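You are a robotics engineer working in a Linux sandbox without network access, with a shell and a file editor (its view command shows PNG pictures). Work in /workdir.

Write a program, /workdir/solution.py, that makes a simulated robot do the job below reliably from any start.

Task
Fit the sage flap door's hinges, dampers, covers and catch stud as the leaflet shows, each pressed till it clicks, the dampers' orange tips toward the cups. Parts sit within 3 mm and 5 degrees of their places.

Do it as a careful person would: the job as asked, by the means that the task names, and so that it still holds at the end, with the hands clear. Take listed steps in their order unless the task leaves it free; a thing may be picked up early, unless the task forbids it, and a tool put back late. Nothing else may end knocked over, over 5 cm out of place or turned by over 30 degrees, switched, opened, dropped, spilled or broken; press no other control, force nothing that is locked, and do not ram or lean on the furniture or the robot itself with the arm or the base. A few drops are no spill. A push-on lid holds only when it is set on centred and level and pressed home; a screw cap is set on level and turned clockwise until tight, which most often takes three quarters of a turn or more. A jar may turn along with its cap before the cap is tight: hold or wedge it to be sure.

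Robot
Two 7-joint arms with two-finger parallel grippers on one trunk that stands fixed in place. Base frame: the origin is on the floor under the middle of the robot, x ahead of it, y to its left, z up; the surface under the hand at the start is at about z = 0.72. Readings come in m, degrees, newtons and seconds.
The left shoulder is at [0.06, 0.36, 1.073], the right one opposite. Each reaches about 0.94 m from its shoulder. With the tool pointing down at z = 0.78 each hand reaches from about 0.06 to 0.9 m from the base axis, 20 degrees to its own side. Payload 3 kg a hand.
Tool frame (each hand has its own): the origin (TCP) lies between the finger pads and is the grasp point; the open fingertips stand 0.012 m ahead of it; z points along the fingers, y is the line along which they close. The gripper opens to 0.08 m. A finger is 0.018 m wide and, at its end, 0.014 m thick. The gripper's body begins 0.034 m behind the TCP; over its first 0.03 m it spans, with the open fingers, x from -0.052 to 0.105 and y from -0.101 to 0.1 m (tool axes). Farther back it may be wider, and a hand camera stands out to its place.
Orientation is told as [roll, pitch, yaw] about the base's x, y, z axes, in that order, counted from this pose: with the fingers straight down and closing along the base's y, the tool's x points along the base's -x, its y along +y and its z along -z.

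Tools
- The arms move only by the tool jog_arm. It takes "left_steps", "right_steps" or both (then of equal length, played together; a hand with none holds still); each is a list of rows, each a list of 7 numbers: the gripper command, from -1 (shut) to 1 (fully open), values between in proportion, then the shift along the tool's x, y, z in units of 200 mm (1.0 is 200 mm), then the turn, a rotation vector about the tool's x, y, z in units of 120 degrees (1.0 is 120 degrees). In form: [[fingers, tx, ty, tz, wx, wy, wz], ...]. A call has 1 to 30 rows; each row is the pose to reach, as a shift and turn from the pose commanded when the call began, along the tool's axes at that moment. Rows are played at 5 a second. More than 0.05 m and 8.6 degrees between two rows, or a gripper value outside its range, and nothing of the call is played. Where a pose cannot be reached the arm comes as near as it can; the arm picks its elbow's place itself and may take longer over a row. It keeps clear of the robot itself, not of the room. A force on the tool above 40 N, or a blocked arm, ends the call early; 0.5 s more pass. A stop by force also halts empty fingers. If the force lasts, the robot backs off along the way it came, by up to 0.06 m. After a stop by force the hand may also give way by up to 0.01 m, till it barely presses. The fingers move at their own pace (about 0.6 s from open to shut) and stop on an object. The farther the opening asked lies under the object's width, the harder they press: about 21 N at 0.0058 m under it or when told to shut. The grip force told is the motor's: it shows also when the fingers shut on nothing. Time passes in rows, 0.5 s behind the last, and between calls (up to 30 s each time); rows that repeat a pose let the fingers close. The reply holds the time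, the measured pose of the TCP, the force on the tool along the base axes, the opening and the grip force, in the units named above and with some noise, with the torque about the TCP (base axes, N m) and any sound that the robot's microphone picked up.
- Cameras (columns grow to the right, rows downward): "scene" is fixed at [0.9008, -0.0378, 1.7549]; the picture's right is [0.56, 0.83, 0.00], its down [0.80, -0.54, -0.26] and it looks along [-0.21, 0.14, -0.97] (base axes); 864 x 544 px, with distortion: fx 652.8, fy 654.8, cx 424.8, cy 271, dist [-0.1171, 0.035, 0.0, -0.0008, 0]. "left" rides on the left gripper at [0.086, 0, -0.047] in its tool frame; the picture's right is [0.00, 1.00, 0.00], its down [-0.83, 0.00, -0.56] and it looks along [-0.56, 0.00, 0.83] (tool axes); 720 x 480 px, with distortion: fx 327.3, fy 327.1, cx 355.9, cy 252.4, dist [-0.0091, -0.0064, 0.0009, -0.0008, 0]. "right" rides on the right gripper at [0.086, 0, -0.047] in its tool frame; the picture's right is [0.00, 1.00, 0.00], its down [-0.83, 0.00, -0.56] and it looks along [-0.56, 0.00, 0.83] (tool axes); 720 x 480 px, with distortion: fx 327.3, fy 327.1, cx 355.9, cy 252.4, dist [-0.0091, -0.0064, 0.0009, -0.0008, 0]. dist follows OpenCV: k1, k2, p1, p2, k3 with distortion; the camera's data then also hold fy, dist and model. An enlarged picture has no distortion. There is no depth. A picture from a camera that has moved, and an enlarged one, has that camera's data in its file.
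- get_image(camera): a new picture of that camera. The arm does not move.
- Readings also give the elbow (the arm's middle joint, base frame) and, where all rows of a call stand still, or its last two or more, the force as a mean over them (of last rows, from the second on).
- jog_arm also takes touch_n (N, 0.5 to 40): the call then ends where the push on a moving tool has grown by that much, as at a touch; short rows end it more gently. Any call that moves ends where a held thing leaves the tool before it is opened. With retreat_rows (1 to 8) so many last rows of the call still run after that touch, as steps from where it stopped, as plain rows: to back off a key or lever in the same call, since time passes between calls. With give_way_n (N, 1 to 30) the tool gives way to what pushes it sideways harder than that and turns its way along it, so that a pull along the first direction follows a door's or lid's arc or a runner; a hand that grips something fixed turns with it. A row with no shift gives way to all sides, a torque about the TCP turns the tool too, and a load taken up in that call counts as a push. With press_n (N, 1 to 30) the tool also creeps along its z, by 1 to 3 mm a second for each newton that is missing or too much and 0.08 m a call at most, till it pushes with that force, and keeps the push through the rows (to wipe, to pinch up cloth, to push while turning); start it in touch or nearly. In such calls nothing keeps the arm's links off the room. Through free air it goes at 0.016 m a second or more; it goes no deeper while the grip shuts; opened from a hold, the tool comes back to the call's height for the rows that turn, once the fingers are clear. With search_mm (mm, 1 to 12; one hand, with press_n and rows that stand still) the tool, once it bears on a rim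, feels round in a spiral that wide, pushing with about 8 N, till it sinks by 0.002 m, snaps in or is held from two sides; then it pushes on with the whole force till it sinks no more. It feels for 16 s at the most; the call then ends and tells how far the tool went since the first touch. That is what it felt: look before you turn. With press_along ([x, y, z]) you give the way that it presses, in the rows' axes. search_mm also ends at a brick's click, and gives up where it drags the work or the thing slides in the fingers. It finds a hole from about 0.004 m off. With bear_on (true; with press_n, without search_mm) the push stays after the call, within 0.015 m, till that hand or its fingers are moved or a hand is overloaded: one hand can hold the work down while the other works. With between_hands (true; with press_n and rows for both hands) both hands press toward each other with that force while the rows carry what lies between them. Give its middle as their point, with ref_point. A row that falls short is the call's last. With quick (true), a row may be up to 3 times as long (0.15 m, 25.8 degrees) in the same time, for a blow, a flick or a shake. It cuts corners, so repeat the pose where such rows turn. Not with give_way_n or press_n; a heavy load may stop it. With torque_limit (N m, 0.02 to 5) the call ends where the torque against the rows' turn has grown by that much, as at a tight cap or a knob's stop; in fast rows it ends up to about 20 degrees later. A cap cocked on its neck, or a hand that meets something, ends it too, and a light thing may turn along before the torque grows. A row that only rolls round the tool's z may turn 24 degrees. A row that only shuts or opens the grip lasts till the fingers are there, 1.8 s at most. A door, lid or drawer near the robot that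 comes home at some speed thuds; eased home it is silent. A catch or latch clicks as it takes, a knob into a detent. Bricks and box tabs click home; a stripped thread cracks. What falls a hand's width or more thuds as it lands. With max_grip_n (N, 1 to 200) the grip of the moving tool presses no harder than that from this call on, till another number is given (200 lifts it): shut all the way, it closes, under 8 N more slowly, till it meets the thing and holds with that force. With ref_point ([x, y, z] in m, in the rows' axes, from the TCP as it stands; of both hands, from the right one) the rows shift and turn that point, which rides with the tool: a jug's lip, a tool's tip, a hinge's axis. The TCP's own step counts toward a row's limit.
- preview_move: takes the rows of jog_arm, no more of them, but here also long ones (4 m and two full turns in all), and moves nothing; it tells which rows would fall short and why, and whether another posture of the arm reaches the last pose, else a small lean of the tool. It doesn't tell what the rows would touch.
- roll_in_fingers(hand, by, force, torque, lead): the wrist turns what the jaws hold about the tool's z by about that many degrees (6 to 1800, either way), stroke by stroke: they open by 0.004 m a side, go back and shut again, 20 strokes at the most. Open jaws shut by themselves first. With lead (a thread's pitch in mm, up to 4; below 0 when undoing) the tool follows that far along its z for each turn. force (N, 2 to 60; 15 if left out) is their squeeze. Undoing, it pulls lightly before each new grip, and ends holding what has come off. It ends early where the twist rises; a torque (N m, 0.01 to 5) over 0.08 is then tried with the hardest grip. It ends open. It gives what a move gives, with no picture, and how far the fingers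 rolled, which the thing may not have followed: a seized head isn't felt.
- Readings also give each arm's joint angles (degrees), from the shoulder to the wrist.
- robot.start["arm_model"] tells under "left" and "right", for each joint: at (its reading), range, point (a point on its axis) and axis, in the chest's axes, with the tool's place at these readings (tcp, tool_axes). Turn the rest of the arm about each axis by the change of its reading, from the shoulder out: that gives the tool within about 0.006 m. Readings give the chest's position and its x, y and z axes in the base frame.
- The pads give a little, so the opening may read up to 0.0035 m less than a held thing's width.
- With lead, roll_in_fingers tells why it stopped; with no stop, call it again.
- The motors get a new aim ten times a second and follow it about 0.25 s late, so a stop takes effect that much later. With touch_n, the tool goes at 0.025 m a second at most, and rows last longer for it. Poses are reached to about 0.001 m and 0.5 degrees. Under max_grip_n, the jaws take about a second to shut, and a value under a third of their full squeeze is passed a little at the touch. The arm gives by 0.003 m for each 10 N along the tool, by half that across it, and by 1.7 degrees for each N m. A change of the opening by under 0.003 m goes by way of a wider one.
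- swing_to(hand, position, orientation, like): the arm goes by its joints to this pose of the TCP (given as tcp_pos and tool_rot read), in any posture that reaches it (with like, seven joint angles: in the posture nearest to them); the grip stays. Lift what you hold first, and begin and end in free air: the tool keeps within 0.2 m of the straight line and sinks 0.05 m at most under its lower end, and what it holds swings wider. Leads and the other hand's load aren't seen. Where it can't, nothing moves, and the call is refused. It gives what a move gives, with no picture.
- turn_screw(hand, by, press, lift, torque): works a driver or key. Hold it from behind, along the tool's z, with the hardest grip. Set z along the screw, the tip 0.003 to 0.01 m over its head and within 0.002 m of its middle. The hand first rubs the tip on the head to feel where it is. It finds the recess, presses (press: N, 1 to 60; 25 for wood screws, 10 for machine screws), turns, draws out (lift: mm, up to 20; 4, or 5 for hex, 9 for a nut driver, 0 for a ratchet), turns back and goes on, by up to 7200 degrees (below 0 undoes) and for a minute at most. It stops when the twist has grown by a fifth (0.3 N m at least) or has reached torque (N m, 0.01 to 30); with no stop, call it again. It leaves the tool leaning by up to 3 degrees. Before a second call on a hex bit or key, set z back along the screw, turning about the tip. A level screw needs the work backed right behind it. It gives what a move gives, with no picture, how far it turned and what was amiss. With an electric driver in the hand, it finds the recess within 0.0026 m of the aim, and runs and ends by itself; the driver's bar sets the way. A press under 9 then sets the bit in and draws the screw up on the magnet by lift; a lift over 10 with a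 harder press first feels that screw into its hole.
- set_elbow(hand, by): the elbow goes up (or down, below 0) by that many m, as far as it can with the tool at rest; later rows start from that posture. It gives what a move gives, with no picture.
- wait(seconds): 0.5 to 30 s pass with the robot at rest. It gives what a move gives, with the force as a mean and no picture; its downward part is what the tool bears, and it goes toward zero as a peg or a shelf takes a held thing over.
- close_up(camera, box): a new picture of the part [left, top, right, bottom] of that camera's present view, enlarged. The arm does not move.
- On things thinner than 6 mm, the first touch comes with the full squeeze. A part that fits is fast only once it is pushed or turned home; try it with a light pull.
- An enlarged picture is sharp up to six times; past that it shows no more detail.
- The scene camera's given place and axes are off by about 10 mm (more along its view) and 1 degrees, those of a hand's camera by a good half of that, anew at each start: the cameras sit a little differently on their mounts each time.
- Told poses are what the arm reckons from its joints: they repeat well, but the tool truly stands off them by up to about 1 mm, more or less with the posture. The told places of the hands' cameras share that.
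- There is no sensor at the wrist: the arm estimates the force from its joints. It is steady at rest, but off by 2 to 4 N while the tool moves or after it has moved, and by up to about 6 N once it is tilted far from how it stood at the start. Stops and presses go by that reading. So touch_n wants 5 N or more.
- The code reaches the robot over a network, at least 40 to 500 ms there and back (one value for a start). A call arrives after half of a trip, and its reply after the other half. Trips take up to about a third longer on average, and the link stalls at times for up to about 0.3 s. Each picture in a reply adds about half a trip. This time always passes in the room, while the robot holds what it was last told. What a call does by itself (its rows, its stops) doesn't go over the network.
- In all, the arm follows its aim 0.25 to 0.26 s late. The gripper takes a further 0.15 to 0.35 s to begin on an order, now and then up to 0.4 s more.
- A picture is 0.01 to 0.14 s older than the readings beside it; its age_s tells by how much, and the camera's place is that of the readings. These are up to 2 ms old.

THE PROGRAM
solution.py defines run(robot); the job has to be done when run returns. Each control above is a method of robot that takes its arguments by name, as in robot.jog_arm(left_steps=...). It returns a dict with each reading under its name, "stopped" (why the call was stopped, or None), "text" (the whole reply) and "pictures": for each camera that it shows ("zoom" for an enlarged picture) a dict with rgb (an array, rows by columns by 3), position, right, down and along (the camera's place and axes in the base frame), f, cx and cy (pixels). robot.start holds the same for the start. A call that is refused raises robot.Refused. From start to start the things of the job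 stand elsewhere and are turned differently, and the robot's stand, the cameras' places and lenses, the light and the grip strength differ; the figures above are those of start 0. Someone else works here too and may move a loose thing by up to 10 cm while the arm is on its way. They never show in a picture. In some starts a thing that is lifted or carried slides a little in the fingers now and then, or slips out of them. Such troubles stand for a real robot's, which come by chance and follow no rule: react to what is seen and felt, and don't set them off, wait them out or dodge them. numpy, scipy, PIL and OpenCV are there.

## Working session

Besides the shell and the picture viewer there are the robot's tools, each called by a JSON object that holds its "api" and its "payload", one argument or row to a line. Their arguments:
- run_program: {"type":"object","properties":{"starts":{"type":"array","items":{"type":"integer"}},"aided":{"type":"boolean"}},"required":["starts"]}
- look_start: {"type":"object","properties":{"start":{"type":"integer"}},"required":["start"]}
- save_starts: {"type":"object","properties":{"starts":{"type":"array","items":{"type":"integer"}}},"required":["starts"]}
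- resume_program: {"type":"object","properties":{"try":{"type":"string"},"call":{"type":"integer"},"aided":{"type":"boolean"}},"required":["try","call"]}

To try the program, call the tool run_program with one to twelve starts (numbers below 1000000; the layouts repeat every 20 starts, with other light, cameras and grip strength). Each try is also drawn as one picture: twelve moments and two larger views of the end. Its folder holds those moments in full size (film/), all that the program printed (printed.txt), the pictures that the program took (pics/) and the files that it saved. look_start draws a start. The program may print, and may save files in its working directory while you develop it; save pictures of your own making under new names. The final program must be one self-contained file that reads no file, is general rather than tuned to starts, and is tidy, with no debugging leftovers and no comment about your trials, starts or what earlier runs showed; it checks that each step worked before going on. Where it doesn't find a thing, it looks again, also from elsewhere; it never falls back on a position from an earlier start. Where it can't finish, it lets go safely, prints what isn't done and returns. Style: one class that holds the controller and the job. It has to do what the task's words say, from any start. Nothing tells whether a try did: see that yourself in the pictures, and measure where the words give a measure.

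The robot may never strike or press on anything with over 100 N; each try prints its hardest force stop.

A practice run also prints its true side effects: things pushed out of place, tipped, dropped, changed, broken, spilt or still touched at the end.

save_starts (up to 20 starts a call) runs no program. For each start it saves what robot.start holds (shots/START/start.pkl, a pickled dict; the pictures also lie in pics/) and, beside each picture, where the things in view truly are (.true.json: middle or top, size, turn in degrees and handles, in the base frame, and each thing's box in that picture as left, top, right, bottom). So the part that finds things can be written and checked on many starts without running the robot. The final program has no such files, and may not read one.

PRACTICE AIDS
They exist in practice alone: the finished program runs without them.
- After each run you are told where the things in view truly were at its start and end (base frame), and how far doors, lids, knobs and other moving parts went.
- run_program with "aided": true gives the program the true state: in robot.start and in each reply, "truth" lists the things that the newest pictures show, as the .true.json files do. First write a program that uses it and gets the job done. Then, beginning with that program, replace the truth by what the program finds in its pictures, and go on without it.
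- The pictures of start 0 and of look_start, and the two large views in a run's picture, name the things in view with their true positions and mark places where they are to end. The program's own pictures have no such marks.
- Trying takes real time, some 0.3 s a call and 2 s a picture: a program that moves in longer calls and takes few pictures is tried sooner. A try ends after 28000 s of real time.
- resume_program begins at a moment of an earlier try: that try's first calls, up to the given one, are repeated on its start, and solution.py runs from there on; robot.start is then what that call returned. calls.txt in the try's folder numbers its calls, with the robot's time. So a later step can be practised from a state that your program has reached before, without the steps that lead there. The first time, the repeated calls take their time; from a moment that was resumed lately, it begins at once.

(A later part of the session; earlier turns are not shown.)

```bash
cd /workdir; cat src/a_geom.py
```

```text
"""Fits the hinges, dampers, covers and catch stud of the flap door.

Things are found by laying the edges of their shapes on the pictures: roughly with the scene
camera, then closely with the camera of the hand that works on them.
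"""
import collections
import contextlib
import functools
import itertools
from types import SimpleNamespace

import cv2
import numpy as np
from numpy.linalg import norm
from scipy.spatial import KDTree
from scipy.spatial.transform import Rotation

MM = 0.001
UP = np.array([0.0, 0.0, 1.0])


# ---------------------------------------------------------------- poses (4 x 4 matrices)

def pose(position=(0, 0, 0), roll=0.0, pitch=0.0, yaw=0.0):
    matrix = np.eye(4)
    matrix[:3, :3] = Rotation.from_euler("xyz", [roll, pitch, yaw], degrees=True).as_matrix()
    matrix[:3, 3] = position
    return matrix


def twist(vector):
    """The pose given by a shift (m) and a rotation vector (rad)."""
    matrix = np.eye(4)
    matrix[:3, :3] = cv2.Rodrigues(np.asarray(vector[3:], float))[0]
    matrix[:3, 3] = vector[:3]
    return matrix


def untwist(matrix):
    return np.r_[matrix[:3, 3], Rotation.from_matrix(matrix[:3, :3]).as_rotvec()]


def inverse(matrix):
    result = np.eye(4)
    result[:3, :3] = matrix[:3, :3].T
    result[:3, 3] = -matrix[:3, :3].T @ matrix[:3, 3]
    return result


def apply(matrix, points):
    return np.asarray(points, float) @ matrix[:3, :3].T + matrix[:3, 3]


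def shifted(matrix, by):
    result = matrix.copy()
    result[:3, 3] += by
    return result


def turned(matrix, degrees):
    """Turned about the upright line through its origin."""
    result = matrix.copy()
    result[:3, :3] = pose(yaw=degrees)[:3, :3] @ matrix[:3, :3]
    return result


def between(a, b, share):
    return a @ twist(share * untwist(inverse(a) @ b))


def yaw_of(matrix):
    return np.degrees(np.arctan2(matrix[1, 0] - matrix[0, 1], matrix[0, 0] + matrix[1, 1]))


def tilt_of(matrix):
    return np.degrees(np.arccos(np.clip(matrix[2, 2], -1, 1)))


def gap(a, b):
    """Distance (m) and angle (degrees) between two poses."""
    change = inverse(a) @ b
    return (norm(change[:3, 3]),
            np.degrees(np.arccos(np.clip((np.trace(change) - 2) / 2, -1, 1))))


def near(a, b, distance, degrees):
    return bool(np.all(np.less(gap(a, b), (distance, degrees))))


def unit(vectors):
    vectors = np.asarray(vectors, float)
    return vectors / np.maximum(norm(vectors, axis=-1, keepdims=True), 1e-12)


def disc(radius, step, first=(1, 0, 0), second=(0, 1, 0)):
    """Shifts that fill a disc."""
    line = np.arange(-round(radius / step), round(radius / step) + 1) * step
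    a, b = (v.ravel() for v in np.meshgrid(line, line))
    shifts = np.outer(a, first) + np.outer(b, second)
    return shifts[np.hypot(a, b) <= radius + step / 2]


# ---------------------------------------------------------------- shapes

def new_shape(spacing=1.5):
    """Convex pieces, given in mm, with sample points along the edges that a camera can see."""
    return SimpleNamespace(
        spacing=spacing,
        samples=np.zeros((0, 15)),  # point, tangent, two face normals, fillet, crease, piece
        solids=[],                  # normals and offsets of the faces of each piece
        corners=[])                 # vertices of each piece


def add_edge(shape, start, end, first, second, fillet=0.0, crease=True, piece=None):
    count = max(1, round(norm(end - start) / shape.spacing))
    points = start + np.outer((np.arange(count) + 0.5) / count, end - start)
    rest = np.r_[unit(end - start), unit(first), unit(second), fillet * MM, crease,
                 len(shape.solids) if piece is None else piece]
    shape.samples = np.vstack([shape.samples, np.c_[points * MM, np.tile(rest, (count, 1))]])


def add_solid(shape, corners, normals):
    shape.corners.append(corners * MM)
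    shape.solids.append((normals, (corners @ normals.T).max(0) * MM))


def add_prism(shape, section, span, axis=2, fillet=0.0, creases=True, edges=True):
    """A convex section, in the two other axes, drawn out along an axis."""
    along = np.eye(3)[axis]
    ring = np.insert(np.array(section, float), axis, 0, axis=1)
    faces = unit(np.cross(np.roll(ring, -1, 0) - ring, along))
    faces *= np.sign(faces[0] @ (ring[0] - ring.mean(0)))
    before = np.roll(faces, 1, 0)
    core = ring - fillet * (faces + before) / (1 + (faces * before).sum(1, keepdims=True))
    low, high = core + along * (min(span) + fillet), core + along * (max(span) - fillet)
    for k in range(len(ring) if edges else 0):
        add_edge(shape, low[k], high[k], before[k], faces[k], fillet, creases)
        add_edge(shape, low[k - 1], low[k], before[k], -along, fillet, creases)
        add_edge(shape, high[k - 1], high[k], before[k], along, fillet, creases)
    add_solid(shape, np.vstack([ring + along * end for end in span]),
              np.vstack([faces, along, -along]))


def add_box(shape, x, y, z, **options):
    add_prism(shape, [(x[0], y[0]), (x[1], y[0]), (x[1], y[1]), (x[0], y[1])], z, **options)


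def add_lathe(shape, origin, profile, axis=2, sides=24):
    """A turned piece; profile holds (height, radius) pairs from the bottom to the top."""
    w, u, v = np.roll(np.eye(3), -axis, axis=0)

    def radial(k):
        return u * np.cos(2 * np.pi * k / sides) + v * np.sin(2 * np.pi * k / sides)

    def point(level, k):
        return np.asarray(origin) + w * profile[level][0] + radial(k) * profile[level][1]

    def normal(band, k):
        if band < 0 or band == len(profile) - 1:
            return -w if band < 0 else w
        rise, widening = np.subtract(profile[band + 1], profile[band])
        return unit(radial(k) * rise - w * widening)

    places = list(itertools.product(range(len(profile)), range(sides)))
    for level, k in places:
        add_edge(shape, point(level, k), point(level, k + 1),
                 normal(level - 1, k + 0.5), normal(level, k + 0.5), crease=False)
        if level + 1 < len(profile):
            add_edge(shape, point(level, k), point(level + 1, k),
                     normal(level, k - 0.5), normal(level, k + 0.5), crease=False)
    add_solid(shape, np.array([point(*place) for place in places]),
              np.array([w, -w] + [radial(k * sides / 12) for k in range(12)]))


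def add_hole(shape, centre, radius, sides=24):
    """The rim of a hole in a level face."""
    angles = 2 * np.pi * np.arange(sides + 1) / sides
    rim = np.c_[np.cos(angles), np.sin(angles), 0 * angles] * radius
    for a, b in zip(rim, rim[1:]):
        add_edge(shape, centre + a, centre + b, UP, -a - b, piece=-1)


def merged(things):
    """One shape made of these (shape, pose) pairs."""
    whole = new_shape()
    for shape, at in things:
        samples = shape.samples.copy()
        samples[:, :12] = (samples[:, :12].reshape(-1, 4, 3) @ at[:3, :3].T).reshape(-1, 12)
        samples[:, :3] += at[:3, 3]
        samples[samples[:, 14] >= 0, 14] += len(whole.solids)
        whole.samples = np.vstack([whole.samples, samples])
        for piece, (normals, _) in zip(shape.corners, shape.solids):
            add_solid(whole, apply(at, piece) / MM, normals @ at[:3, :3].T)
    return whole


def corners(shape, at):
    return apply(at, np.vstack(shape.corners))


def hides(shape, points, eye, owners=-1):
    """Which points lie behind one of the pieces, seen from eye; all in the shape's frame."""
    rays = unit(eye - points)
    hidden = np.zeros(len(points), bool)
    for piece, (normals, offsets) in enumerate(shape.solids):
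        room = offsets - 0.15 * MM - points @ normals.T
        rate = rays @ normals.T
        rate[np.abs(rate) < 1e-9] = 1e-9
        enter = np.where(rate < 0, room / rate, 0).max(1)
        leave = np.where(rate > 0, room / rate, np.inf).min(1)
        hidden |= (np.maximum(enter, 0) < leave) & (owners != piece)
    return hidden


def outline(shape, eye):
    """Points and tangents of the edge samples that show toward eye, in the shape's frame."""
    point, tangent, first, second = np.split(shape.samples[:, :12], 4, axis=1)
    fillet, crease, piece = shape.samples[:, 12:].T
    ray = unit(eye - point)
    a, b = (first * ray).sum(1), (second * ray).sum(1)
    rim = a * b <= 0
    bulge = np.where(rim[:, None], first * np.abs(b)[:, None] + second * np.abs(a)[:, None],
                     first + second)
    point = point + unit(bulge) * fillet[:, None]
    shown = np.flatnonzero(rim | ((a > 0) & (crease > 0)))
    shown = shown[~hides(shape, point[shown], eye, piece[shown])]
    return point[shown], tangent[shown]


def resting(shape, roll, pitch, height):
    """The shape's pose where it lies, turned like this, on a level plane at that height."""
    at = pose(roll=roll, pitch=pitch)
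    points = corners(shape, at)
    return shifted(at, np.r_[-(points.min(0) + points.max(0))[:2] / 2, height - points[:, 2].min()])


# ---------------------------------------------------------------- pictures

def new_view(rgb, f, centre, camera, cover=()):
    """An undistorted picture; cover holds (shape, pose) of what may stand in the way."""
    return SimpleNamespace(rgb=rgb, f=f, centre=np.array(centre, float), pose=camera,
                           size=np.array(rgb.shape[1::-1]), cover=list(cover), slopes={}, maps={})


def camera_of(picture):
    axes = np.array([picture["right"], picture["down"], picture["along"]]).T
    camera = pose(picture["position"])
    camera[:3, :3] = Rotation.from_matrix(axes).as_matrix()
    return camera


def project(view, points):
    local = apply(inverse(view.pose), points)
    return view.centre + view.f * local[..., :2] / np.maximum(local[..., 2:], 1e-3)


def scale(view, point):
    """Pixels to the metre at that point."""
    return view.f / max(apply(inverse(view.pose), point)[2], 1e-3)


def inside(view, pixels, margin=3):
    return ((pixels > margin) & (pixels < view.size - 1 - margin)).all(-1)


def ground(view, pixels, height):
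    """Where the rays through these pixels meet a level plane."""
    flat = (np.asarray(pixels, float) - view.centre) / view.f
    rays = np.concatenate([flat, np.ones_like(flat[..., :1])], -1) @ view.pose[:3, :3].T
    return view.pose[:3, 3] + rays * (height - view.pose[2, 3]) / rays[..., 2:]


def crop(view, points, margin):
    """The part of a view that shows these points, with a margin (m) round them."""
    pixels, rim = project(view, points), margin * scale(view, points.mean(0))
    low = np.clip(pixels.min(0) - rim, 0, view.size - 8).astype(int)
    high = np.clip(pixels.max(0) + rim, low + 8, view.size).astype(int)
    return new_view(view.rgb[low[1]:high[1], low[0]:high[0]], view.f, view.centre - low,
                    view.pose, view.cover)


def plan_view(views, middle, radius, grain):
    """Views taken from one point, joined and turned to look straight down; grain is the size of
    a pixel on the bench. What none of them shows is black."""
    eye, size = views[0].pose[:3, 3], round(2 * radius / grain)
    plan = new_view(np.zeros((size, size, 3), np.uint8), (eye[2] - middle[2]) / grain,
                    size / 2 - (middle - eye)[:2] * [1, -1] / grain, pose(eye, roll=180),
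                    views[0].cover)

    def rays(view):
        lens = np.array([[view.f, 0, view.centre[0]], [0, view.f, view.centre[1]], [0, 0, 1]])
        return view.pose[:3, :3] @ np.linalg.inv(lens)

    for view in views:
        cv2.warpPerspective(np.maximum(view.rgb, 1), np.linalg.solve(rays(view), rays(plan)),
                            (size, size), plan.rgb, cv2.INTER_LINEAR | cv2.WARP_INVERSE_MAP,
                            cv2.BORDER_TRANSPARENT)
    return plan


def piece_hull(view, piece, at):
    return cv2.convexHull(np.int32(np.round(project(view, apply(at, piece)))))


def silhouette(view, things, margin=0.0):
    """The pixels that show these (shape, pose) pairs or lie within margin (m) of them."""
    mask = np.zeros(view.rgb.shape[:2], np.uint8)
    for shape, at in things:
        rim = round(2 * margin * scale(view, at[:3, 3]))
        for piece in shape.corners:
            hull = piece_hull(view, piece, at)
            cv2.fillConvexPoly(mask, hull, 1)
            if rim:
                cv2.polylines(mask, [hull], True, 1, rim)
    return mask > 0


def slopes_of(view, blur):
    """Slopes of brightness and of two colour differences, and the light level around."""
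    blur = max(1.0, 2 ** (round(2 * np.log2(blur)) / 2))
    if blur not in view.slopes:
        red, green, blue = cv2.split(view.rgb.astype(np.float32))
        grey = (red + green + blue) / 3
        planes = cv2.merge([grey, 1.3 * (red - blue), 2.0 * (green - (red + blue) / 2)])
        planes = cv2.GaussianBlur(planes, (0, 0), blur) * (2.5 * blur / 8)
        level = cv2.blur(grey, (2 * round(2 * blur) + 3,) * 2) + 14
        view.slopes[blur] = cv2.Sobel(planes, -1, 1, 0), cv2.Sobel(planes, -1, 0, 1), level
    return view.slopes[blur]


def crispness(gx, gy, nx, ny):
    """The slope across a normal, less that along it."""
    across, along = (np.sqrt(np.einsum("...k,...k->...", g, g))
                     for g in (gx * nx + gy * ny, gy * nx - gx * ny))
    return np.maximum(across - along, 0)


def edge_maps(view, blur):
    """For each of twelve normals, a thinned map of how much each place looks like such an edge."""
    thin = max(1, int(blur))
    if thin not in view.maps:
        gx, gy, level = (plane[::thin, ::thin] for plane in slopes_of(view, blur))
        values = [crispness(gx, gy, np.float32(np.cos(angle)), np.float32(np.sin(angle)))
                  for angle in np.arange(12) * np.pi / 12]
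        view.maps[thin] = np.array([np.pad(v / (v + 0.25 * level), (0, 1)) for v in values])
    return view.maps[thin], thin


def edges(view, shape, at):
    """The shape's visible edge samples: points (own frame), pixels and normals."""
    eye = view.pose[:3, 3]
    points, tangents = outline(shape, apply(inverse(at), eye))
    world = apply(at, points)
    pixels = project(view, world)
    run = project(view, apply(at, points + 1e-4 * tangents)) - pixels
    keep = inside(view, pixels) & (norm(run, axis=1) > 0.3e-4 * scale(view, at[:3, 3]))
    for other, where in view.cover:
        back = inverse(where)
        keep &= ~hides(other, apply(back, world), apply(back, eye))
    return points[keep], pixels[keep], unit(run[keep, ::-1] * [-1, 1])


def match(view, shape, at, reach):
    """Pairs each visible edge sample with the likeliest picture edge within reach (m). Gives the
    samples, the planes through the camera and those edges, and how clear the edges are."""
    points, pixels, normals = edges(view, shape, at)
    if not len(points):
        return points, np.zeros((0, 3)), np.zeros(0)
    span = max(reach * scale(view, apply(at, points.mean(0))), 2.5)
    tries = np.linspace(-span, span, 25)
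    where = np.float32(pixels[:, None] + tries[:, None] * normals[:, None])
    gx, gy, level = (cv2.remap(plane, where, None, cv2.INTER_LINEAR)
                     for plane in slopes_of(view, span / 6))
    value = crispness(gx, gy, *np.float32(normals.T[..., None, None]))
    value = value / np.maximum(level.mean(1, keepdims=True), 14)
    before, here, after = value[:, :-2], value[:, 1:-1], value[:, 2:]
    worth = (here > before) * (here >= after) * here / (here + 0.15)
    best = (worth * np.exp(-1.5 * (tries[1:-1] / span) ** 2)).argmax(1)
    before, here, after, worth = (v[np.arange(len(best)), best]
                                  for v in (before, here, after, worth))
    fine = np.clip(0.5 * (after - before) / np.maximum(2 * here - before - after, 1e-6), -1, 1)
    found = pixels + (tries[best + 1] + fine * (tries[1] - tries[0]))[:, None] * normals
    return points, np.c_[normals, -(normals * (found - view.centre)).sum(1) / view.f], worth


def misfit(relative, points, planes):
    """How far (m) the samples lie off their planes, and the slopes of that by the shape's pose."""
    own = planes @ relative[:3, :3]
    return (planes * apply(relative, points)).sum(1), np.c_[own, np.cross(points, own)]


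def weights(off, worth, reach):
    return worth ** 2 / (1 + (off / (0.35 * reach)) ** 2) / reach ** 2


def firmness(shift, turn, frame=np.eye(4)):
    """The weight of a belief that a pose is off by no more than these mm and degrees along and
    about the axes of frame."""
    axes = np.kron(np.eye(2), frame[:3, :3])
    return axes @ np.diag(np.r_[np.multiply(shift, MM), np.radians(turn)] ** -2.0) @ axes.T


def agreement(view, shape, at, within=0.5 * MM):
    """How well the shape's edges lie on edges of the picture, from 0 to 1."""
    points, planes, worth = match(view, shape, at, 2.5 * within)
    off = misfit(inverse(view.pose) @ at, points, planes)[0]
    return (worth * np.exp(-0.5 * (off / within) ** 2)).sum() / max(len(worth), 25)


def closedness(view, shape, at):
    """1 where the picture has edges on all sides of the shape, 0 where one side has none."""
    points, planes, worth = match(view, shape, at, 1.75 * MM)
    pixels, normals = project(view, apply(at, points)), planes[:, :2]
    outward = np.sign((normals * (pixels - pixels.sum(0) / max(len(pixels), 1))).sum(1))
    angles = np.arange(8) * np.pi / 4
    flanks = (normals @ [np.cos(angles), np.sin(angles)]).T * outward > 0.85
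    return min([1] + [worth[flank].mean() / 0.3 for flank in flanks if flank.sum() > 7])


def fit(view, shape, start, firm, reaches):
    """Moves the shape till its edges lie on the picture's edges; reaches are in mm."""
    at, axes = start, np.kron(np.eye(2), start[:3, :3])
    firm = axes.T @ firm @ axes
    for reach in np.repeat(reaches, 2) * MM:
        points, planes, worth = match(view, shape, at, reach)
        for _ in range(3):
            off, slopes = misfit(inverse(view.pose) @ at, points, planes)
            weight = weights(off, worth, reach)
            at = at @ twist(-np.linalg.solve(
                firm + slopes.T @ (slopes * weight[:, None]),
                firm @ untwist(inverse(start) @ at) + slopes.T @ (weight * off)))
    return at


def calibrated(views, seen, door, shape):
    """Makes views from a hand camera agree, given the shape's pose as each one shows it. Gives the
    correction of the camera's place and the shape's true pose."""
    told, start, correction = [view.pose for view in views], door, np.eye(4)
    firm = np.zeros((12, 12))
    firm[:6, :6], firm[6:, 6:] = firmness((50, 50, 0.3), (0.3, 0.3, 5)), firmness([10] * 3, [1] * 3)
    for reach in np.array([3, 2, 2, 1.4, 1.4, 1]) * MM:
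        matches = [match(view, shape, at, reach) for view, at in zip(views, seen)]
        for step in range(6):
            normal = firm.copy()
            pull = firm @ np.r_[untwist(inverse(start) @ door), untwist(correction)]
            for camera, (points, planes, worth) in zip(told, matches):
                relative = inverse(camera @ correction) @ door
                off, slopes = misfit(relative, points, planes)
                slopes = np.c_[slopes, -planes, np.cross(planes, apply(relative, points))]
                weight = weights(off * (step > 1), worth, reach)
                normal += slopes.T @ (slopes * weight[:, None])
                pull += slopes.T @ (weight * off)
            change = -np.linalg.solve(normal, pull)
            door, correction = door @ twist(change[:6]), correction @ twist(change[6:])
        seen = [door] * len(views)
        for view, camera in zip(views, told):
            view.pose = camera @ correction
    return correction, door


def scan(view, shape, starts, shifts, step):
    """Scores and poses of the best places for each start among shifts that lie step (m) apart."""
    ranked = []
    for at in starts:
        _, pixels, normals = edges(view, shape, at)
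        if len(pixels) < 15:
            continue
        some = np.linspace(0, len(pixels) - 1, min(len(pixels), 150)).astype(int)
        maps, thin = edge_maps(view, 0.55 * step * scale(view, at[:3, 3]))
        moved = project(view, at[:3, 3] + shifts) - project(view, at[:3, 3])
        column, row = (np.clip(np.int32(np.rint(np.float32(pixels[some, k, None] / thin)
                                                + np.float32(moved[:, k] / thin))),
                               -1, maps.shape[2 - k] - 1) for k in (0, 1))
        normal = np.rint(np.arctan2(*normals[some].T[::-1]) * 12 / np.pi).astype(int) % 12
        score = maps[normal[:, None], row, column].mean(0)
        for _ in range(2):
            best = score.argmax()
            ranked.append((score[best], shifted(at, shifts[best])))
            score[norm(shifts - shifts[best], axis=1) < 2.5 * step] = 0
    return ranked


def leading(ranked, count, step):
    """The best poses of a scan that aren't much the same."""
    chosen = []
    for _, at in sorted(ranked, key=lambda entry: -entry[0]):
        if not any(near(at, other, 2 * step, 16) for other in chosen):
            chosen.append(at)
            if len(chosen) == count:
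                break
    return chosen


def best_fit(view, shape, starts, firm, reaches=(3, 2, 1.4, 1, 0.7)):
    """The best of the fits from several starts: its agreement and its pose."""
    fits = [fit(view, shape, start, firm, reaches) for start in starts]
    return max(((agreement(view, shape, at, 0.7 * reaches[-1] * MM), at) for at in fits),
               key=lambda entry: entry[0], default=(0.0, None))


def locate(view, shape, starts, shifts, firm):
    """The agreement and the pose of a shape that lies within these shifts of one of the starts,
    most likely at the first."""
    ranked = sorted(scan(view, shape, starts, shifts, 1.5 * MM), key=lambda entry: -entry[0])
    expected = best_fit(view, shape, starts[:1], firm)
    found = best_fit(view, shape, [at for _, at in ranked[:8]], firm)
    return found if found[0] > expected[0] + 0.04 else expected
```

```bash
cd /workdir; cat src/b_kit.py src/c_find.py
```

```text
# ---------------------------------------------------------------- the kit and the bench
# The door's origin is the middle of its top face, with the cup holes toward +y. A hinge's origin
# is the middle of its cup, level with the door's face, with its arm along +y. A clip's origin is
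# the middle of the face that rests on the hinge's arm; the stud's is the middle under its head.

BENCH_Z, MAT_Z, RACK_Z, DOOR_Z = 0.72, 0.722, 0.738, 0.7408
CUPS = [np.array([side * 115.0, 68.5, 0]) for side in (-1, 1)]
STUD_HOLE = np.array([0, -62.0, 0])
RACK_CUPS = [np.array([0, y, 0.0]) for y in (-75, 55)]
ARM_TOP = 23.3


def add_hinge_holes(shape, cup):
    add_hole(shape, cup, 17.5)
    for side in (-1, 1):
        add_hole(shape, cup + [side * 22.75, -9.5, 0], 4.15, sides=16)


def add_board(shape, width, depth, thickness):
    """A board of which only the top face's rim counts as an edge."""
    rim = np.array([(-1, -1, 0), (1, -1, 0), (1, 1, 0), (-1, 1, 0)]) * [width / 2, depth / 2, 0]
    for k in range(4):
        add_edge(shape, rim[k - 1], rim[k], UP, np.cross(rim[k] - rim[k - 1], UP), crease=False)
    add_prism(shape, rim[:, :2], (-thickness, 0), edges=False)


def door_shape():
    shape = new_shape(4.0)
    add_box(shape, (-180, 180), (-90, 90), (-18.8, 0))
    shape.spacing = 1.5
    for cup in CUPS:
        add_hinge_holes(shape, cup)
    add_hole(shape, STUD_HOLE, 4.15, sides=16)
    return shape


def rack_shape():
    shape = new_shape(4.0)
    add_board(shape, 80, 287, 18)
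    for cup in RACK_CUPS:
        add_hinge_holes(shape, cup)
        add_box(shape, (-21, 21), (cup[1] + 65, cup[1] + 75), (0, 10.3), creases=False)
    add_hole(shape, np.array([0, -124.0, 0]), 4.15, sides=16)
    return shape


def leaflet_shape():
    """The slanted stand; its origin is the middle of its low edge, on the bench."""
    shape = new_shape(6.0)
    add_prism(shape, [(0, 0), (306, 0), (265, 147), (0, 3)], (-210, 210), axis=0, edges=False)
    sheet = np.array([(-210, 0, 3), (210, 0, 3), (210, 265, 147), (-210, 265, 147)], float)
    for k in range(4):
        add_edge(shape, sheet[k - 1], sheet[k], UP, UP, piece=0)
    return shape


def hinge_shape():
    shape = new_shape()
    add_box(shape, (-8.9, 8.9), (5, 78.2), (10.3, ARM_TOP), fillet=0.8)
    for y in (7.4, 38.3, 75.1):
        rib = [(y - 1.1, ARM_TOP), (y + 1.1, ARM_TOP), (y + 0.45, 26.7), (y - 0.45, 26.7)]
        add_prism(shape, rib, (-9, 9), axis=0, creases=False)
    for side in (-1, 1):
        add_box(shape, (side * 15, side * 30.8), (-17.4, -1), (0, 1.4), fillet=0.3)
        add_lathe(shape, (side * 22.75, -9.5, 0), [(-10, 2.5), (-8, 3.8), (0, 3.8)], sides=12)
    add_lathe(shape, (0, 0, 0), [(-11.5, 15.8), (-9.5, 17.3), (1.3, 17.3)])
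    add_box(shape, (-7, 7), (0, 12), (8, 20.5), edges=False)
    add_hole(shape, np.array([0, 0, 1.3]), 15.4)
    return shape


def clip_shape(length, height, legs, fillet):
    shape, ends = new_shape(1.0), (-length / 2, length / 2)
    add_box(shape, (-12.15, 12.15), ends, (0, height), fillet=fillet, creases=False)
    leg = [(9.3, 0), (12.15, 0), (12.15, -legs), (10.8, -legs), (9.3, 2.3 - legs)]
    for side in (-1, 1):
        add_prism(shape, [(side * x, z) for x, z in leg], ends, axis=1, creases=False)
    return shape


def damper_shape():
    shape = clip_shape(27, 14.3, 8.7, 2.1)
    for profile in ([(-21.5, 2.8), (-13.5, 2.8)], [(-25.6, 3), (-24.6, 4), (-22.5, 4), (-21.5, 3)]):
        add_lathe(shape, (0, 0, 9.2), profile, axis=1, sides=12)
    return shape


def stud_shape():
    shape = new_shape(1.0)
    add_lathe(shape, (0, 0, 0), [(0, 8), (1, 9), (10, 9), (11, 8)])
    add_lathe(shape, (0, 0, 0), [(-9, 2.2), (-6, 3.8), (0, 3.8)], sides=16)
    return shape


DOOR, RACK, LEAFLET = door_shape(), rack_shape(), leaflet_shape()
SHAPES = {"hinge": hinge_shape(), "damper": damper_shape(),
          "cover": clip_shape(33, 4, 10.85, 1.4), "stud": stud_shape()}

# Roll and pitch of each way in which a part can lie, the right way up first, and how many
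# of them are usual.
RESTS = {"hinge": [(-19, 0), (-4, 0), (180, 0), (0, 130), (0, -130)],
         "damper": [(0, 0), (180, 0), (0, 90), (0, -90), (-90, 0), (51, 0)],
         "cover": [(0, 0), (180, 0), (0, 90), (90, 0)],
         "stud": [(0, 0), (180, 0), (90, 0)]}
USUAL = {"hinge": 2, "damper": 1, "cover": 1, "stud": 3}

# The colour of each piece of a part, where it tells anything.
PAINT = {"hinge": ["grey"] + [None] * 9, "damper": ["slate", "slate", "slate", None, "orange"],
         "cover": ["black"] * 3, "stud": ["brass", "pale"]}

# The seats on the door in the leaflet's order, and the turns that leave a part the same.
SITES = [SimpleNamespace(name=f"{kind} {number}", kind=kind, seat=pose((cup + on_hinge) * MM))
         for kind, on_hinge in (("hinge", 0), ("damper", [0, 22.85, ARM_TOP]),
                                ("cover", [0, 56.7, ARM_TOP]))
         for number, cup in enumerate(CUPS, 1)]
SITES.append(SimpleNamespace(name="stud", kind="stud", seat=pose(STUD_HOLE * MM)))
SAME = {"hinge": [0], "damper": [0], "cover": [0, 180], "stud": range(0, 360, 30)}


# ---------------------------------------------------------------- finding things

def tints(rgb, blur=1.0):
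    """Logarithms of red over green, of blue over green, and of green."""
    red, green, blue = cv2.split(np.log(cv2.GaussianBlur(rgb.astype(np.float32), (0, 0), blur) + 4))
    return red - green, blue - green, green


def millimetre(view):
    """Pixels to the millimetre on the bench."""
    return MM * scale(view, ground(view, view.size / 2, BENCH_Z))


def smoothed(mask, size, *steps):
    """The mask after these morphological steps with a round brush that many pixels wide."""
    brush = cv2.getStructuringElement(cv2.MORPH_ELLIPSE, (2 * int(size / 2) + 1,) * 2)
    mask = mask.astype(np.uint8)
    for step in steps:
        mask = cv2.morphologyEx(mask, step, brush)
    return mask > 0


def patches(view, mask, height):
    """The outlines of the mask's patches on a level plane, the largest first."""
    found = cv2.findContours(mask.astype(np.uint8), cv2.RETR_EXTERNAL, cv2.CHAIN_APPROX_SIMPLE)[0]
    return [np.float32(ground(view, contour[:, 0], height)[:, :2])
            for contour in sorted(found, key=cv2.contourArea, reverse=True)]


def rectangle(rim):
    """Middle, length, width and the long side's direction of the least rectangle round a rim."""
    middle, (length, width), yaw = cv2.minAreaRect(rim / MM)
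    if length < width:
        length, width, yaw = width, length, yaw + 90
    return np.array(middle) * MM, length * MM, width * MM, yaw


def depth_in(rim, point):
    """How far a point lies inside a rim."""
    return cv2.pointPolygonTest(rim, (float(point[0]), float(point[1])), True)


def hull_mask(view, rim, height):
    mask = np.zeros(view.rgb.shape[:2], np.uint8)
    pixels = project(view, np.c_[rim, np.full(len(rim), height)])
    return cv2.fillConvexPoly(mask, cv2.convexHull(np.int32(pixels)), 1) > 0


def sampled(view, mask, points):
    pixels = np.clip(project(view, points), 0, view.size - 1).astype(int)
    return mask[pixels[..., 1], pixels[..., 0]]


def door_tint(view, door):
    """The tints of the door's face, which tell the colour cast of a camera."""
    points = apply(door, disc(0.07, 0.005))
    points = points[inside(view, project(view, points))]
    return np.array([np.median(sampled(view, plane, points)) for plane in tints(view.rgb)])


def colours(view, tint):
    """Masks of the colours in a view of the bench, judged against the wood's own colour."""
    shown, planes = view.rgb[..., 0] > 0, tints(view.rgb)
    wood = tint + [0.40, -0.08, -0.07]
    woody = shown & (np.abs(planes[0] - wood[0]) < 0.08) & (np.abs(planes[1] - wood[1]) < 0.1)
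    red, blue, light = (plane - np.float32(np.median(plane[woody]) if woody.any() else guess)
                        for plane, guess in zip(planes, wood))
    green = (red + blue < -0.17) & (red < -0.15)
    grey, brass = shown & ~green & (blue - red > 0.28), shown & ~green & (blue < -0.27)
    return SimpleNamespace(
        green=green, grey=grey, brass=brass, orange=red > 0.17,
        wood=shown & ~green & ~brass & (blue - red < 0.15), white=grey & (light > 0.05),
        pale=shown & (blue > 0.08) & (light > -0.7), slate=grey & (light > -1.4) & (light < 0.2),
        black=grey & (light < -0.7), mm=millimetre(view))


def find_door(view, done):
    """The pose of the door with these sites done, from its green face and its holes, or None."""
    red, blue, _ = tints(view.rgb)
    green = (red + blue < -0.27) & (red < 0.06) & (blue - red > -0.42)
    face = smoothed(green, 8 * millimetre(view), cv2.MORPH_OPEN, cv2.MORPH_CLOSE)
    for rim in patches(view, face, DOOR_Z)[:3]:
        middle, length, width, yaw = rectangle(rim)
        if 0.32 < length < 0.41 and 0.15 < width < 0.23:
            starts = [pose([*middle, DOOR_Z], yaw=yaw + turn) for turn in (0, 180)]
            mark, at = best_fit(crop(view, corners(DOOR, starts[0]), 0.07),
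                                merged(door_with(np.eye(4), done)), starts,
                                firmness((20, 20, 30), (1, 1, 3)), (12, 8, 5, 3.5, 2.5, 1.8))
            if mark > 0.35:
                return at
    return None


def laid_flat(view, door):
    """The level pose, at the door's known height, that shows at the same place in the view."""
    return pose(ground(view, project(view, door[:3, 3]), DOOR_Z), yaw=yaw_of(door))


def find_door_near(view, door):
    """Mark and pose of the bare door in a wide view from a hand, given roughly where it lies."""
    plan = plan_view([view], door[:3, 3], 0.27, MM)
    ranked = scan(plan, DOOR, [turned(door, turn) for turn in (-2, 0, 2)], disc(0.06, 0.004), 0.004)
    return best_fit(view, DOOR, leading(ranked, 4, 0.004), firmness((10, 10, 10), (1, 1, 2)),
                    (12, 8, 5, 3, 2, 1.4))


def find_bench(view, hue, door):
    """The convex rim of the wooden top that the door lies on."""
    top = smoothed(hue.wood | silhouette(view, [(DOOR, door)], 0.03), 4 * hue.mm, cv2.MORPH_CLOSE)
    top = smoothed(top, 20 * hue.mm, cv2.MORPH_OPEN)
    _, labels = cv2.connectedComponents(top.astype(np.uint8))
    column, row = project(view, door[:3, 3]).astype(int)
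    rim = patches(view, labels == labels[row, column], BENCH_Z)[0]
    return cv2.approxPolyDP(cv2.convexHull(rim), 0.004, True)[:, 0]


def sides(rim):
    """Middle, length and direction of each side of a polygon."""
    return [((a + b) / 2, norm(b - a), np.degrees(np.arctan2(*(b - a)[::-1])))
            for a, b in zip(rim, np.roll(rim, -1, 0))]


def find_leaflet(view, hue):
    """The pose of the leaflet's stand, or None."""
    paper = smoothed(hue.white, 4 * hue.mm, cv2.MORPH_OPEN)
    starts = [pose([*middle, BENCH_Z], yaw=yaw)
              for rim in patches(view, smoothed(paper, 12 * hue.mm, cv2.MORPH_CLOSE), BENCH_Z)[:5]
              for middle, length, yaw in sides(cv2.approxPolyDP(cv2.convexHull(rim), 0.02, True)[:, 0])
              if abs(length - 0.42) < 0.05]
    mark, at = best_fit(view, LEAFLET, starts, firmness((15, 15, 2), (0.5, 0.5, 3)), (16, 10, 6, 4))
    return at if mark > 0.4 else None


def find_rack(view, hue, door, bench):
    """The pose of the hinges' rack, which stands square to the bench near the door, or None."""
    ranked, shifts = [], disc(0.42, 0.004)
    for yaw in {round(yaw + turn) % 360 for _, length, yaw in sides(bench) if length > 0.3
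                for turn in range(0, 360, 90)}:
        at = pose([*door[:2, 3], RACK_Z], yaw=yaw)
        wooden = sampled(view, hue.wood, corners(RACK, at)[4:8] + shifts[:, None]).sum(1) >= 3
        ranked += scan(view, RACK, [at], shifts[wooden], 0.004) if wooden.any() else []
    mark, at = best_fit(view, RACK, leading(ranked, 4, 0.004), firmness((5, 5, 1), (0.2, 0.2, 1.5)),
                        (6, 4, 2.5))
    return at if mark > 0.28 else None


def find_fixtures(view, hue, world):
    """Adds to the world what it still lacks of the bench, the leaflet and the rack."""
    if world.bench is None:
        world.bench = find_bench(view, hue, world.door)
    if world.leaflet is None:
        world.leaflet = find_leaflet(view, hue)
    if world.rack is None:
        world.rack = find_rack(view, hue, world.door, world.bench)


def boards_of(world):
    return [(DOOR, world.door)] + ([] if world.rack is None else [(RACK, world.rack)])


def board_under(boards, points):
    """The height of what lies under each point: one of these (shape, pose) boards or the bench."""
    heights = np.full(len(points), (BENCH_Z + MAT_Z) / 2)
    for shape, at in boards:
        within = np.abs(apply(inverse(at), points)[:, :2]) < shape.corners[0].max(0)[:2]
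        heights[within.all(1)] = at[2, 3]
    return heights


def unspun(kind, at):
    """The same pose, but for a stud that stands on end without its meaningless turn."""
    return turned(at, -np.degrees(np.arctan2(at[1, 0], at[0, 0]))) if kind == "stud" and abs(at[2, 2]) > 0.8 else at


def ways_to_lie(world, part):
    """Poses of all the ways in which a part might lie at its place."""
    shape = SHAPES[part.kind]
    middle = middle_of(part.kind, part.at)
    heights = set(board_under(boards_of(world), corners(shape, part.at)))
    return [pose([*middle[:2], height], yaw=yaw) @ resting(shape, *rest, 0)
            for height in heights for rest in RESTS[part.kind]
            for yaw in range(0, 1 if part.kind == "stud" and rest[0] != 90 else 360, 10)]


def likeness(view, hue, kind, at):
    """How much the view looks like a part at that pose, from 0 to 1: by the edges, by the colours
    of the pieces, and by whether it stands out from what is round it."""
    shape, paints = SHAPES[kind], PAINT[kind]
    part = crop(view, corners(shape, at), 0.008)
    left, top = np.rint(view.centre - part.centre).astype(int)
    window = np.s_[top:top + part.size[1], left:left + part.size[0]]
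    pieces = np.full(part.rgb.shape[:2], -1, np.int16)
    middles = apply(at, [piece.mean(0) for piece in shape.corners])
    for piece in np.argsort(-norm(middles - view.pose[:3, 3], axis=1)):
        cv2.fillConvexPoly(pieces, piece_hull(part, shape.corners[piece], at), int(piece))
    pieces[silhouette(part, view.cover)] = -1
    ring = silhouette(part, [(shape, at)], 0.006) & ~silhouette(part, [(shape, at)], 0.003)
    if not ring.any() or (pieces < 0).all():
        return 0.0
    alone = min(1, 1.5 - 6 * getattr(hue, paints[0])[window][ring].mean())
    mark = agreement(part, shape, at, 0.7 * MM) * max(alone, closedness(part, shape, at))
    for paint in set(paints) - {None}:
        mask = np.isin(pieces, [piece for piece, own in enumerate(paints) if own == paint])
        if mask.sum() > 12 * hue.mm ** 2:
            share = getattr(hue, paint)[window][mask].mean()
            if paint == "brass":
                share *= max(0, 1 - 4 * (hue.grey & hue.pale)[window][mask].mean())
            mark *= min(1, share / (0.6 if paint == paints[0] else 0.25))
    return mark


def find_kind(view, hue, free, world, kind, rests):
    """All that looks like this kind of part in the free pixels."""
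    shape, step = SHAPES[kind], (3 if kind == "hinge" else 2) * MM
    colour = np.float32(getattr(hue, PAINT[kind][0]) & free)
    dense = cv2.blur(colour, (round(13 * hue.mm),) * 2) > (0.25 if kind == "stud" else 0.55)
    stride = max(1, round(step / MM * hue.mm))
    pixels = stride * np.argwhere(dense[::stride, ::stride])[:, ::-1]
    starts = [world.door @ site.seat @ pose(3 * MM * UP) for site in open_sites(world, kind)]
    if kind == "hinge" and world.rack is not None:
        starts += [world.rack @ pose(cup * MM) for cup in RACK_CUPS]
    boards = boards_of(world)
    heights = board_under(boards[:1 if kind == "hinge" else 2], ground(view, pixels, DOOR_Z + 0.01))
    for rest in rests:
        lying = resting(shape, *rest, 0)
        places = ground(view, pixels, heights[:, None] + apply(lying, shape.corners[0].mean(0))[2])
        places[:, 2] = heights
        cells, cell_of = np.unique(places // [0.09, 0.09, 0.005], axis=0, return_inverse=True)
        yaws = range(0, 1 if kind == "stud" and rest[0] != 90 else 360, 8 if kind == "hinge" else 12)
        ranked = []
        for here in (places[cell_of == cell] for cell in range(len(cells))):
            ranked += scan(crop(view, here, np.ptp(corners(shape, lying)) + 0.01), shape,
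                           [pose(here.mean(0), yaw=yaw) @ lying for yaw in yaws],
                           here - here.mean(0), step)
        starts += leading(ranked, 20 if rest == RESTS[kind][0] else 8, step)
    fits = [fit(crop(view, corners(shape, start), 0.012), shape, start,
                firmness((3, 3, 1.5), (3, 3, 6)), (3, 2, 1.4, 1)) for start in starts]
    found = []
    for at in fits:
        doubts = (tilt_of(at) > 30) + sum(kind == other and near(at, where, 0.008, 181)
                                          for other, where in world.refuted)
        if at[2, 3] > board_under(boards, at[None, :3, 3])[0] - 0.003:
            found.append(SimpleNamespace(kind=kind, at=unspun(kind, at), set_aside=False,
                                         mark=likeness(view, hue, kind, at) * 0.7 ** doubts))
    return found


def find_clutter(view, hue, bench, free):
    """The rims of the light or green things, other than specks, in the free pixels."""
    things = smoothed((hue.white | hue.green) & free, 3 * hue.mm, cv2.MORPH_OPEN)
    rims = patches(view, smoothed(things, 8 * hue.mm, cv2.MORPH_CLOSE), BENCH_Z)
    return [cv2.convexHull(rim)[:, 0] for rim in rims
            if rectangle(rim)[1] > 0.03 and depth_in(bench, rectangle(rim)[0]) > 0.02]


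def middle_of(kind, at):
    points = corners(SHAPES[kind], np.eye(4))
    return apply(at, (points.min(0) + points.max(0)) / 2)


def overlap(part, other):
    """Whether two parts take up much the same place on the bench."""
    bodies = [cv2.convexHull(np.float32(apply(one.at, SHAPES[one.kind].corners[0])[:, :2] / MM))
              for one in (part, other)]
    return cv2.intersectConvexConvex(*bodies)[0] > 0.15 * min(map(cv2.contourArea, bodies))


def likeliest(world, found):
    """The best marked of these parts that don't overlap and that the door needs."""
    parts = []
    for part in sorted(found, key=lambda entry: -entry.mark):
        needed = sum(other.kind == part.kind for other in parts) < len(open_sites(world, part.kind))
        if needed and part.mark > 0.22 and not any(overlap(part, other) for other in parts):
            parts.append(part)
    return parts


def find_parts(view, hue, world):
    """The loose parts and the clutter in a plan view."""
    leaflet = [thing for thing in fixtures(world) if thing[0] is LEAFLET]
    known = silhouette(view, leaflet + door_with(world.door, world.done)[1:], 0.003)
    free = hull_mask(view, world.bench, BENCH_Z) & ~known & (view.rgb[..., 0] > 0)

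    def search(*kinds):
        found, parts = [], []
        for usual in (True, False):
            for kind in kinds:
                if sum(part.kind == kind for part in parts) < len(open_sites(world, kind)):
                    rests = RESTS[kind][:USUAL[kind]] if usual else RESTS[kind][USUAL[kind]:]
                    found += find_kind(view, hue, free, world, kind, rests)
            parts = likeliest(world, found)
        return parts

    hinges = search("hinge")
    free &= ~silhouette(view, loose_things(hinges), 0.003)
    clutter = find_clutter(view, hue, world.bench,
                           free & ~silhouette(view, [(DOOR, world.door)], 0.004))
    for rim in clutter:
        if rectangle(rim)[1] > 0.06:
            free &= ~hull_mask(view, rim, BENCH_Z)
    parts = hinges + search("damper", "cover", "stud")
    return parts, [rim for rim in clutter
                   if all(depth_in(rim, part.at[:2, 3]) < -0.01 for part in parts)]
```

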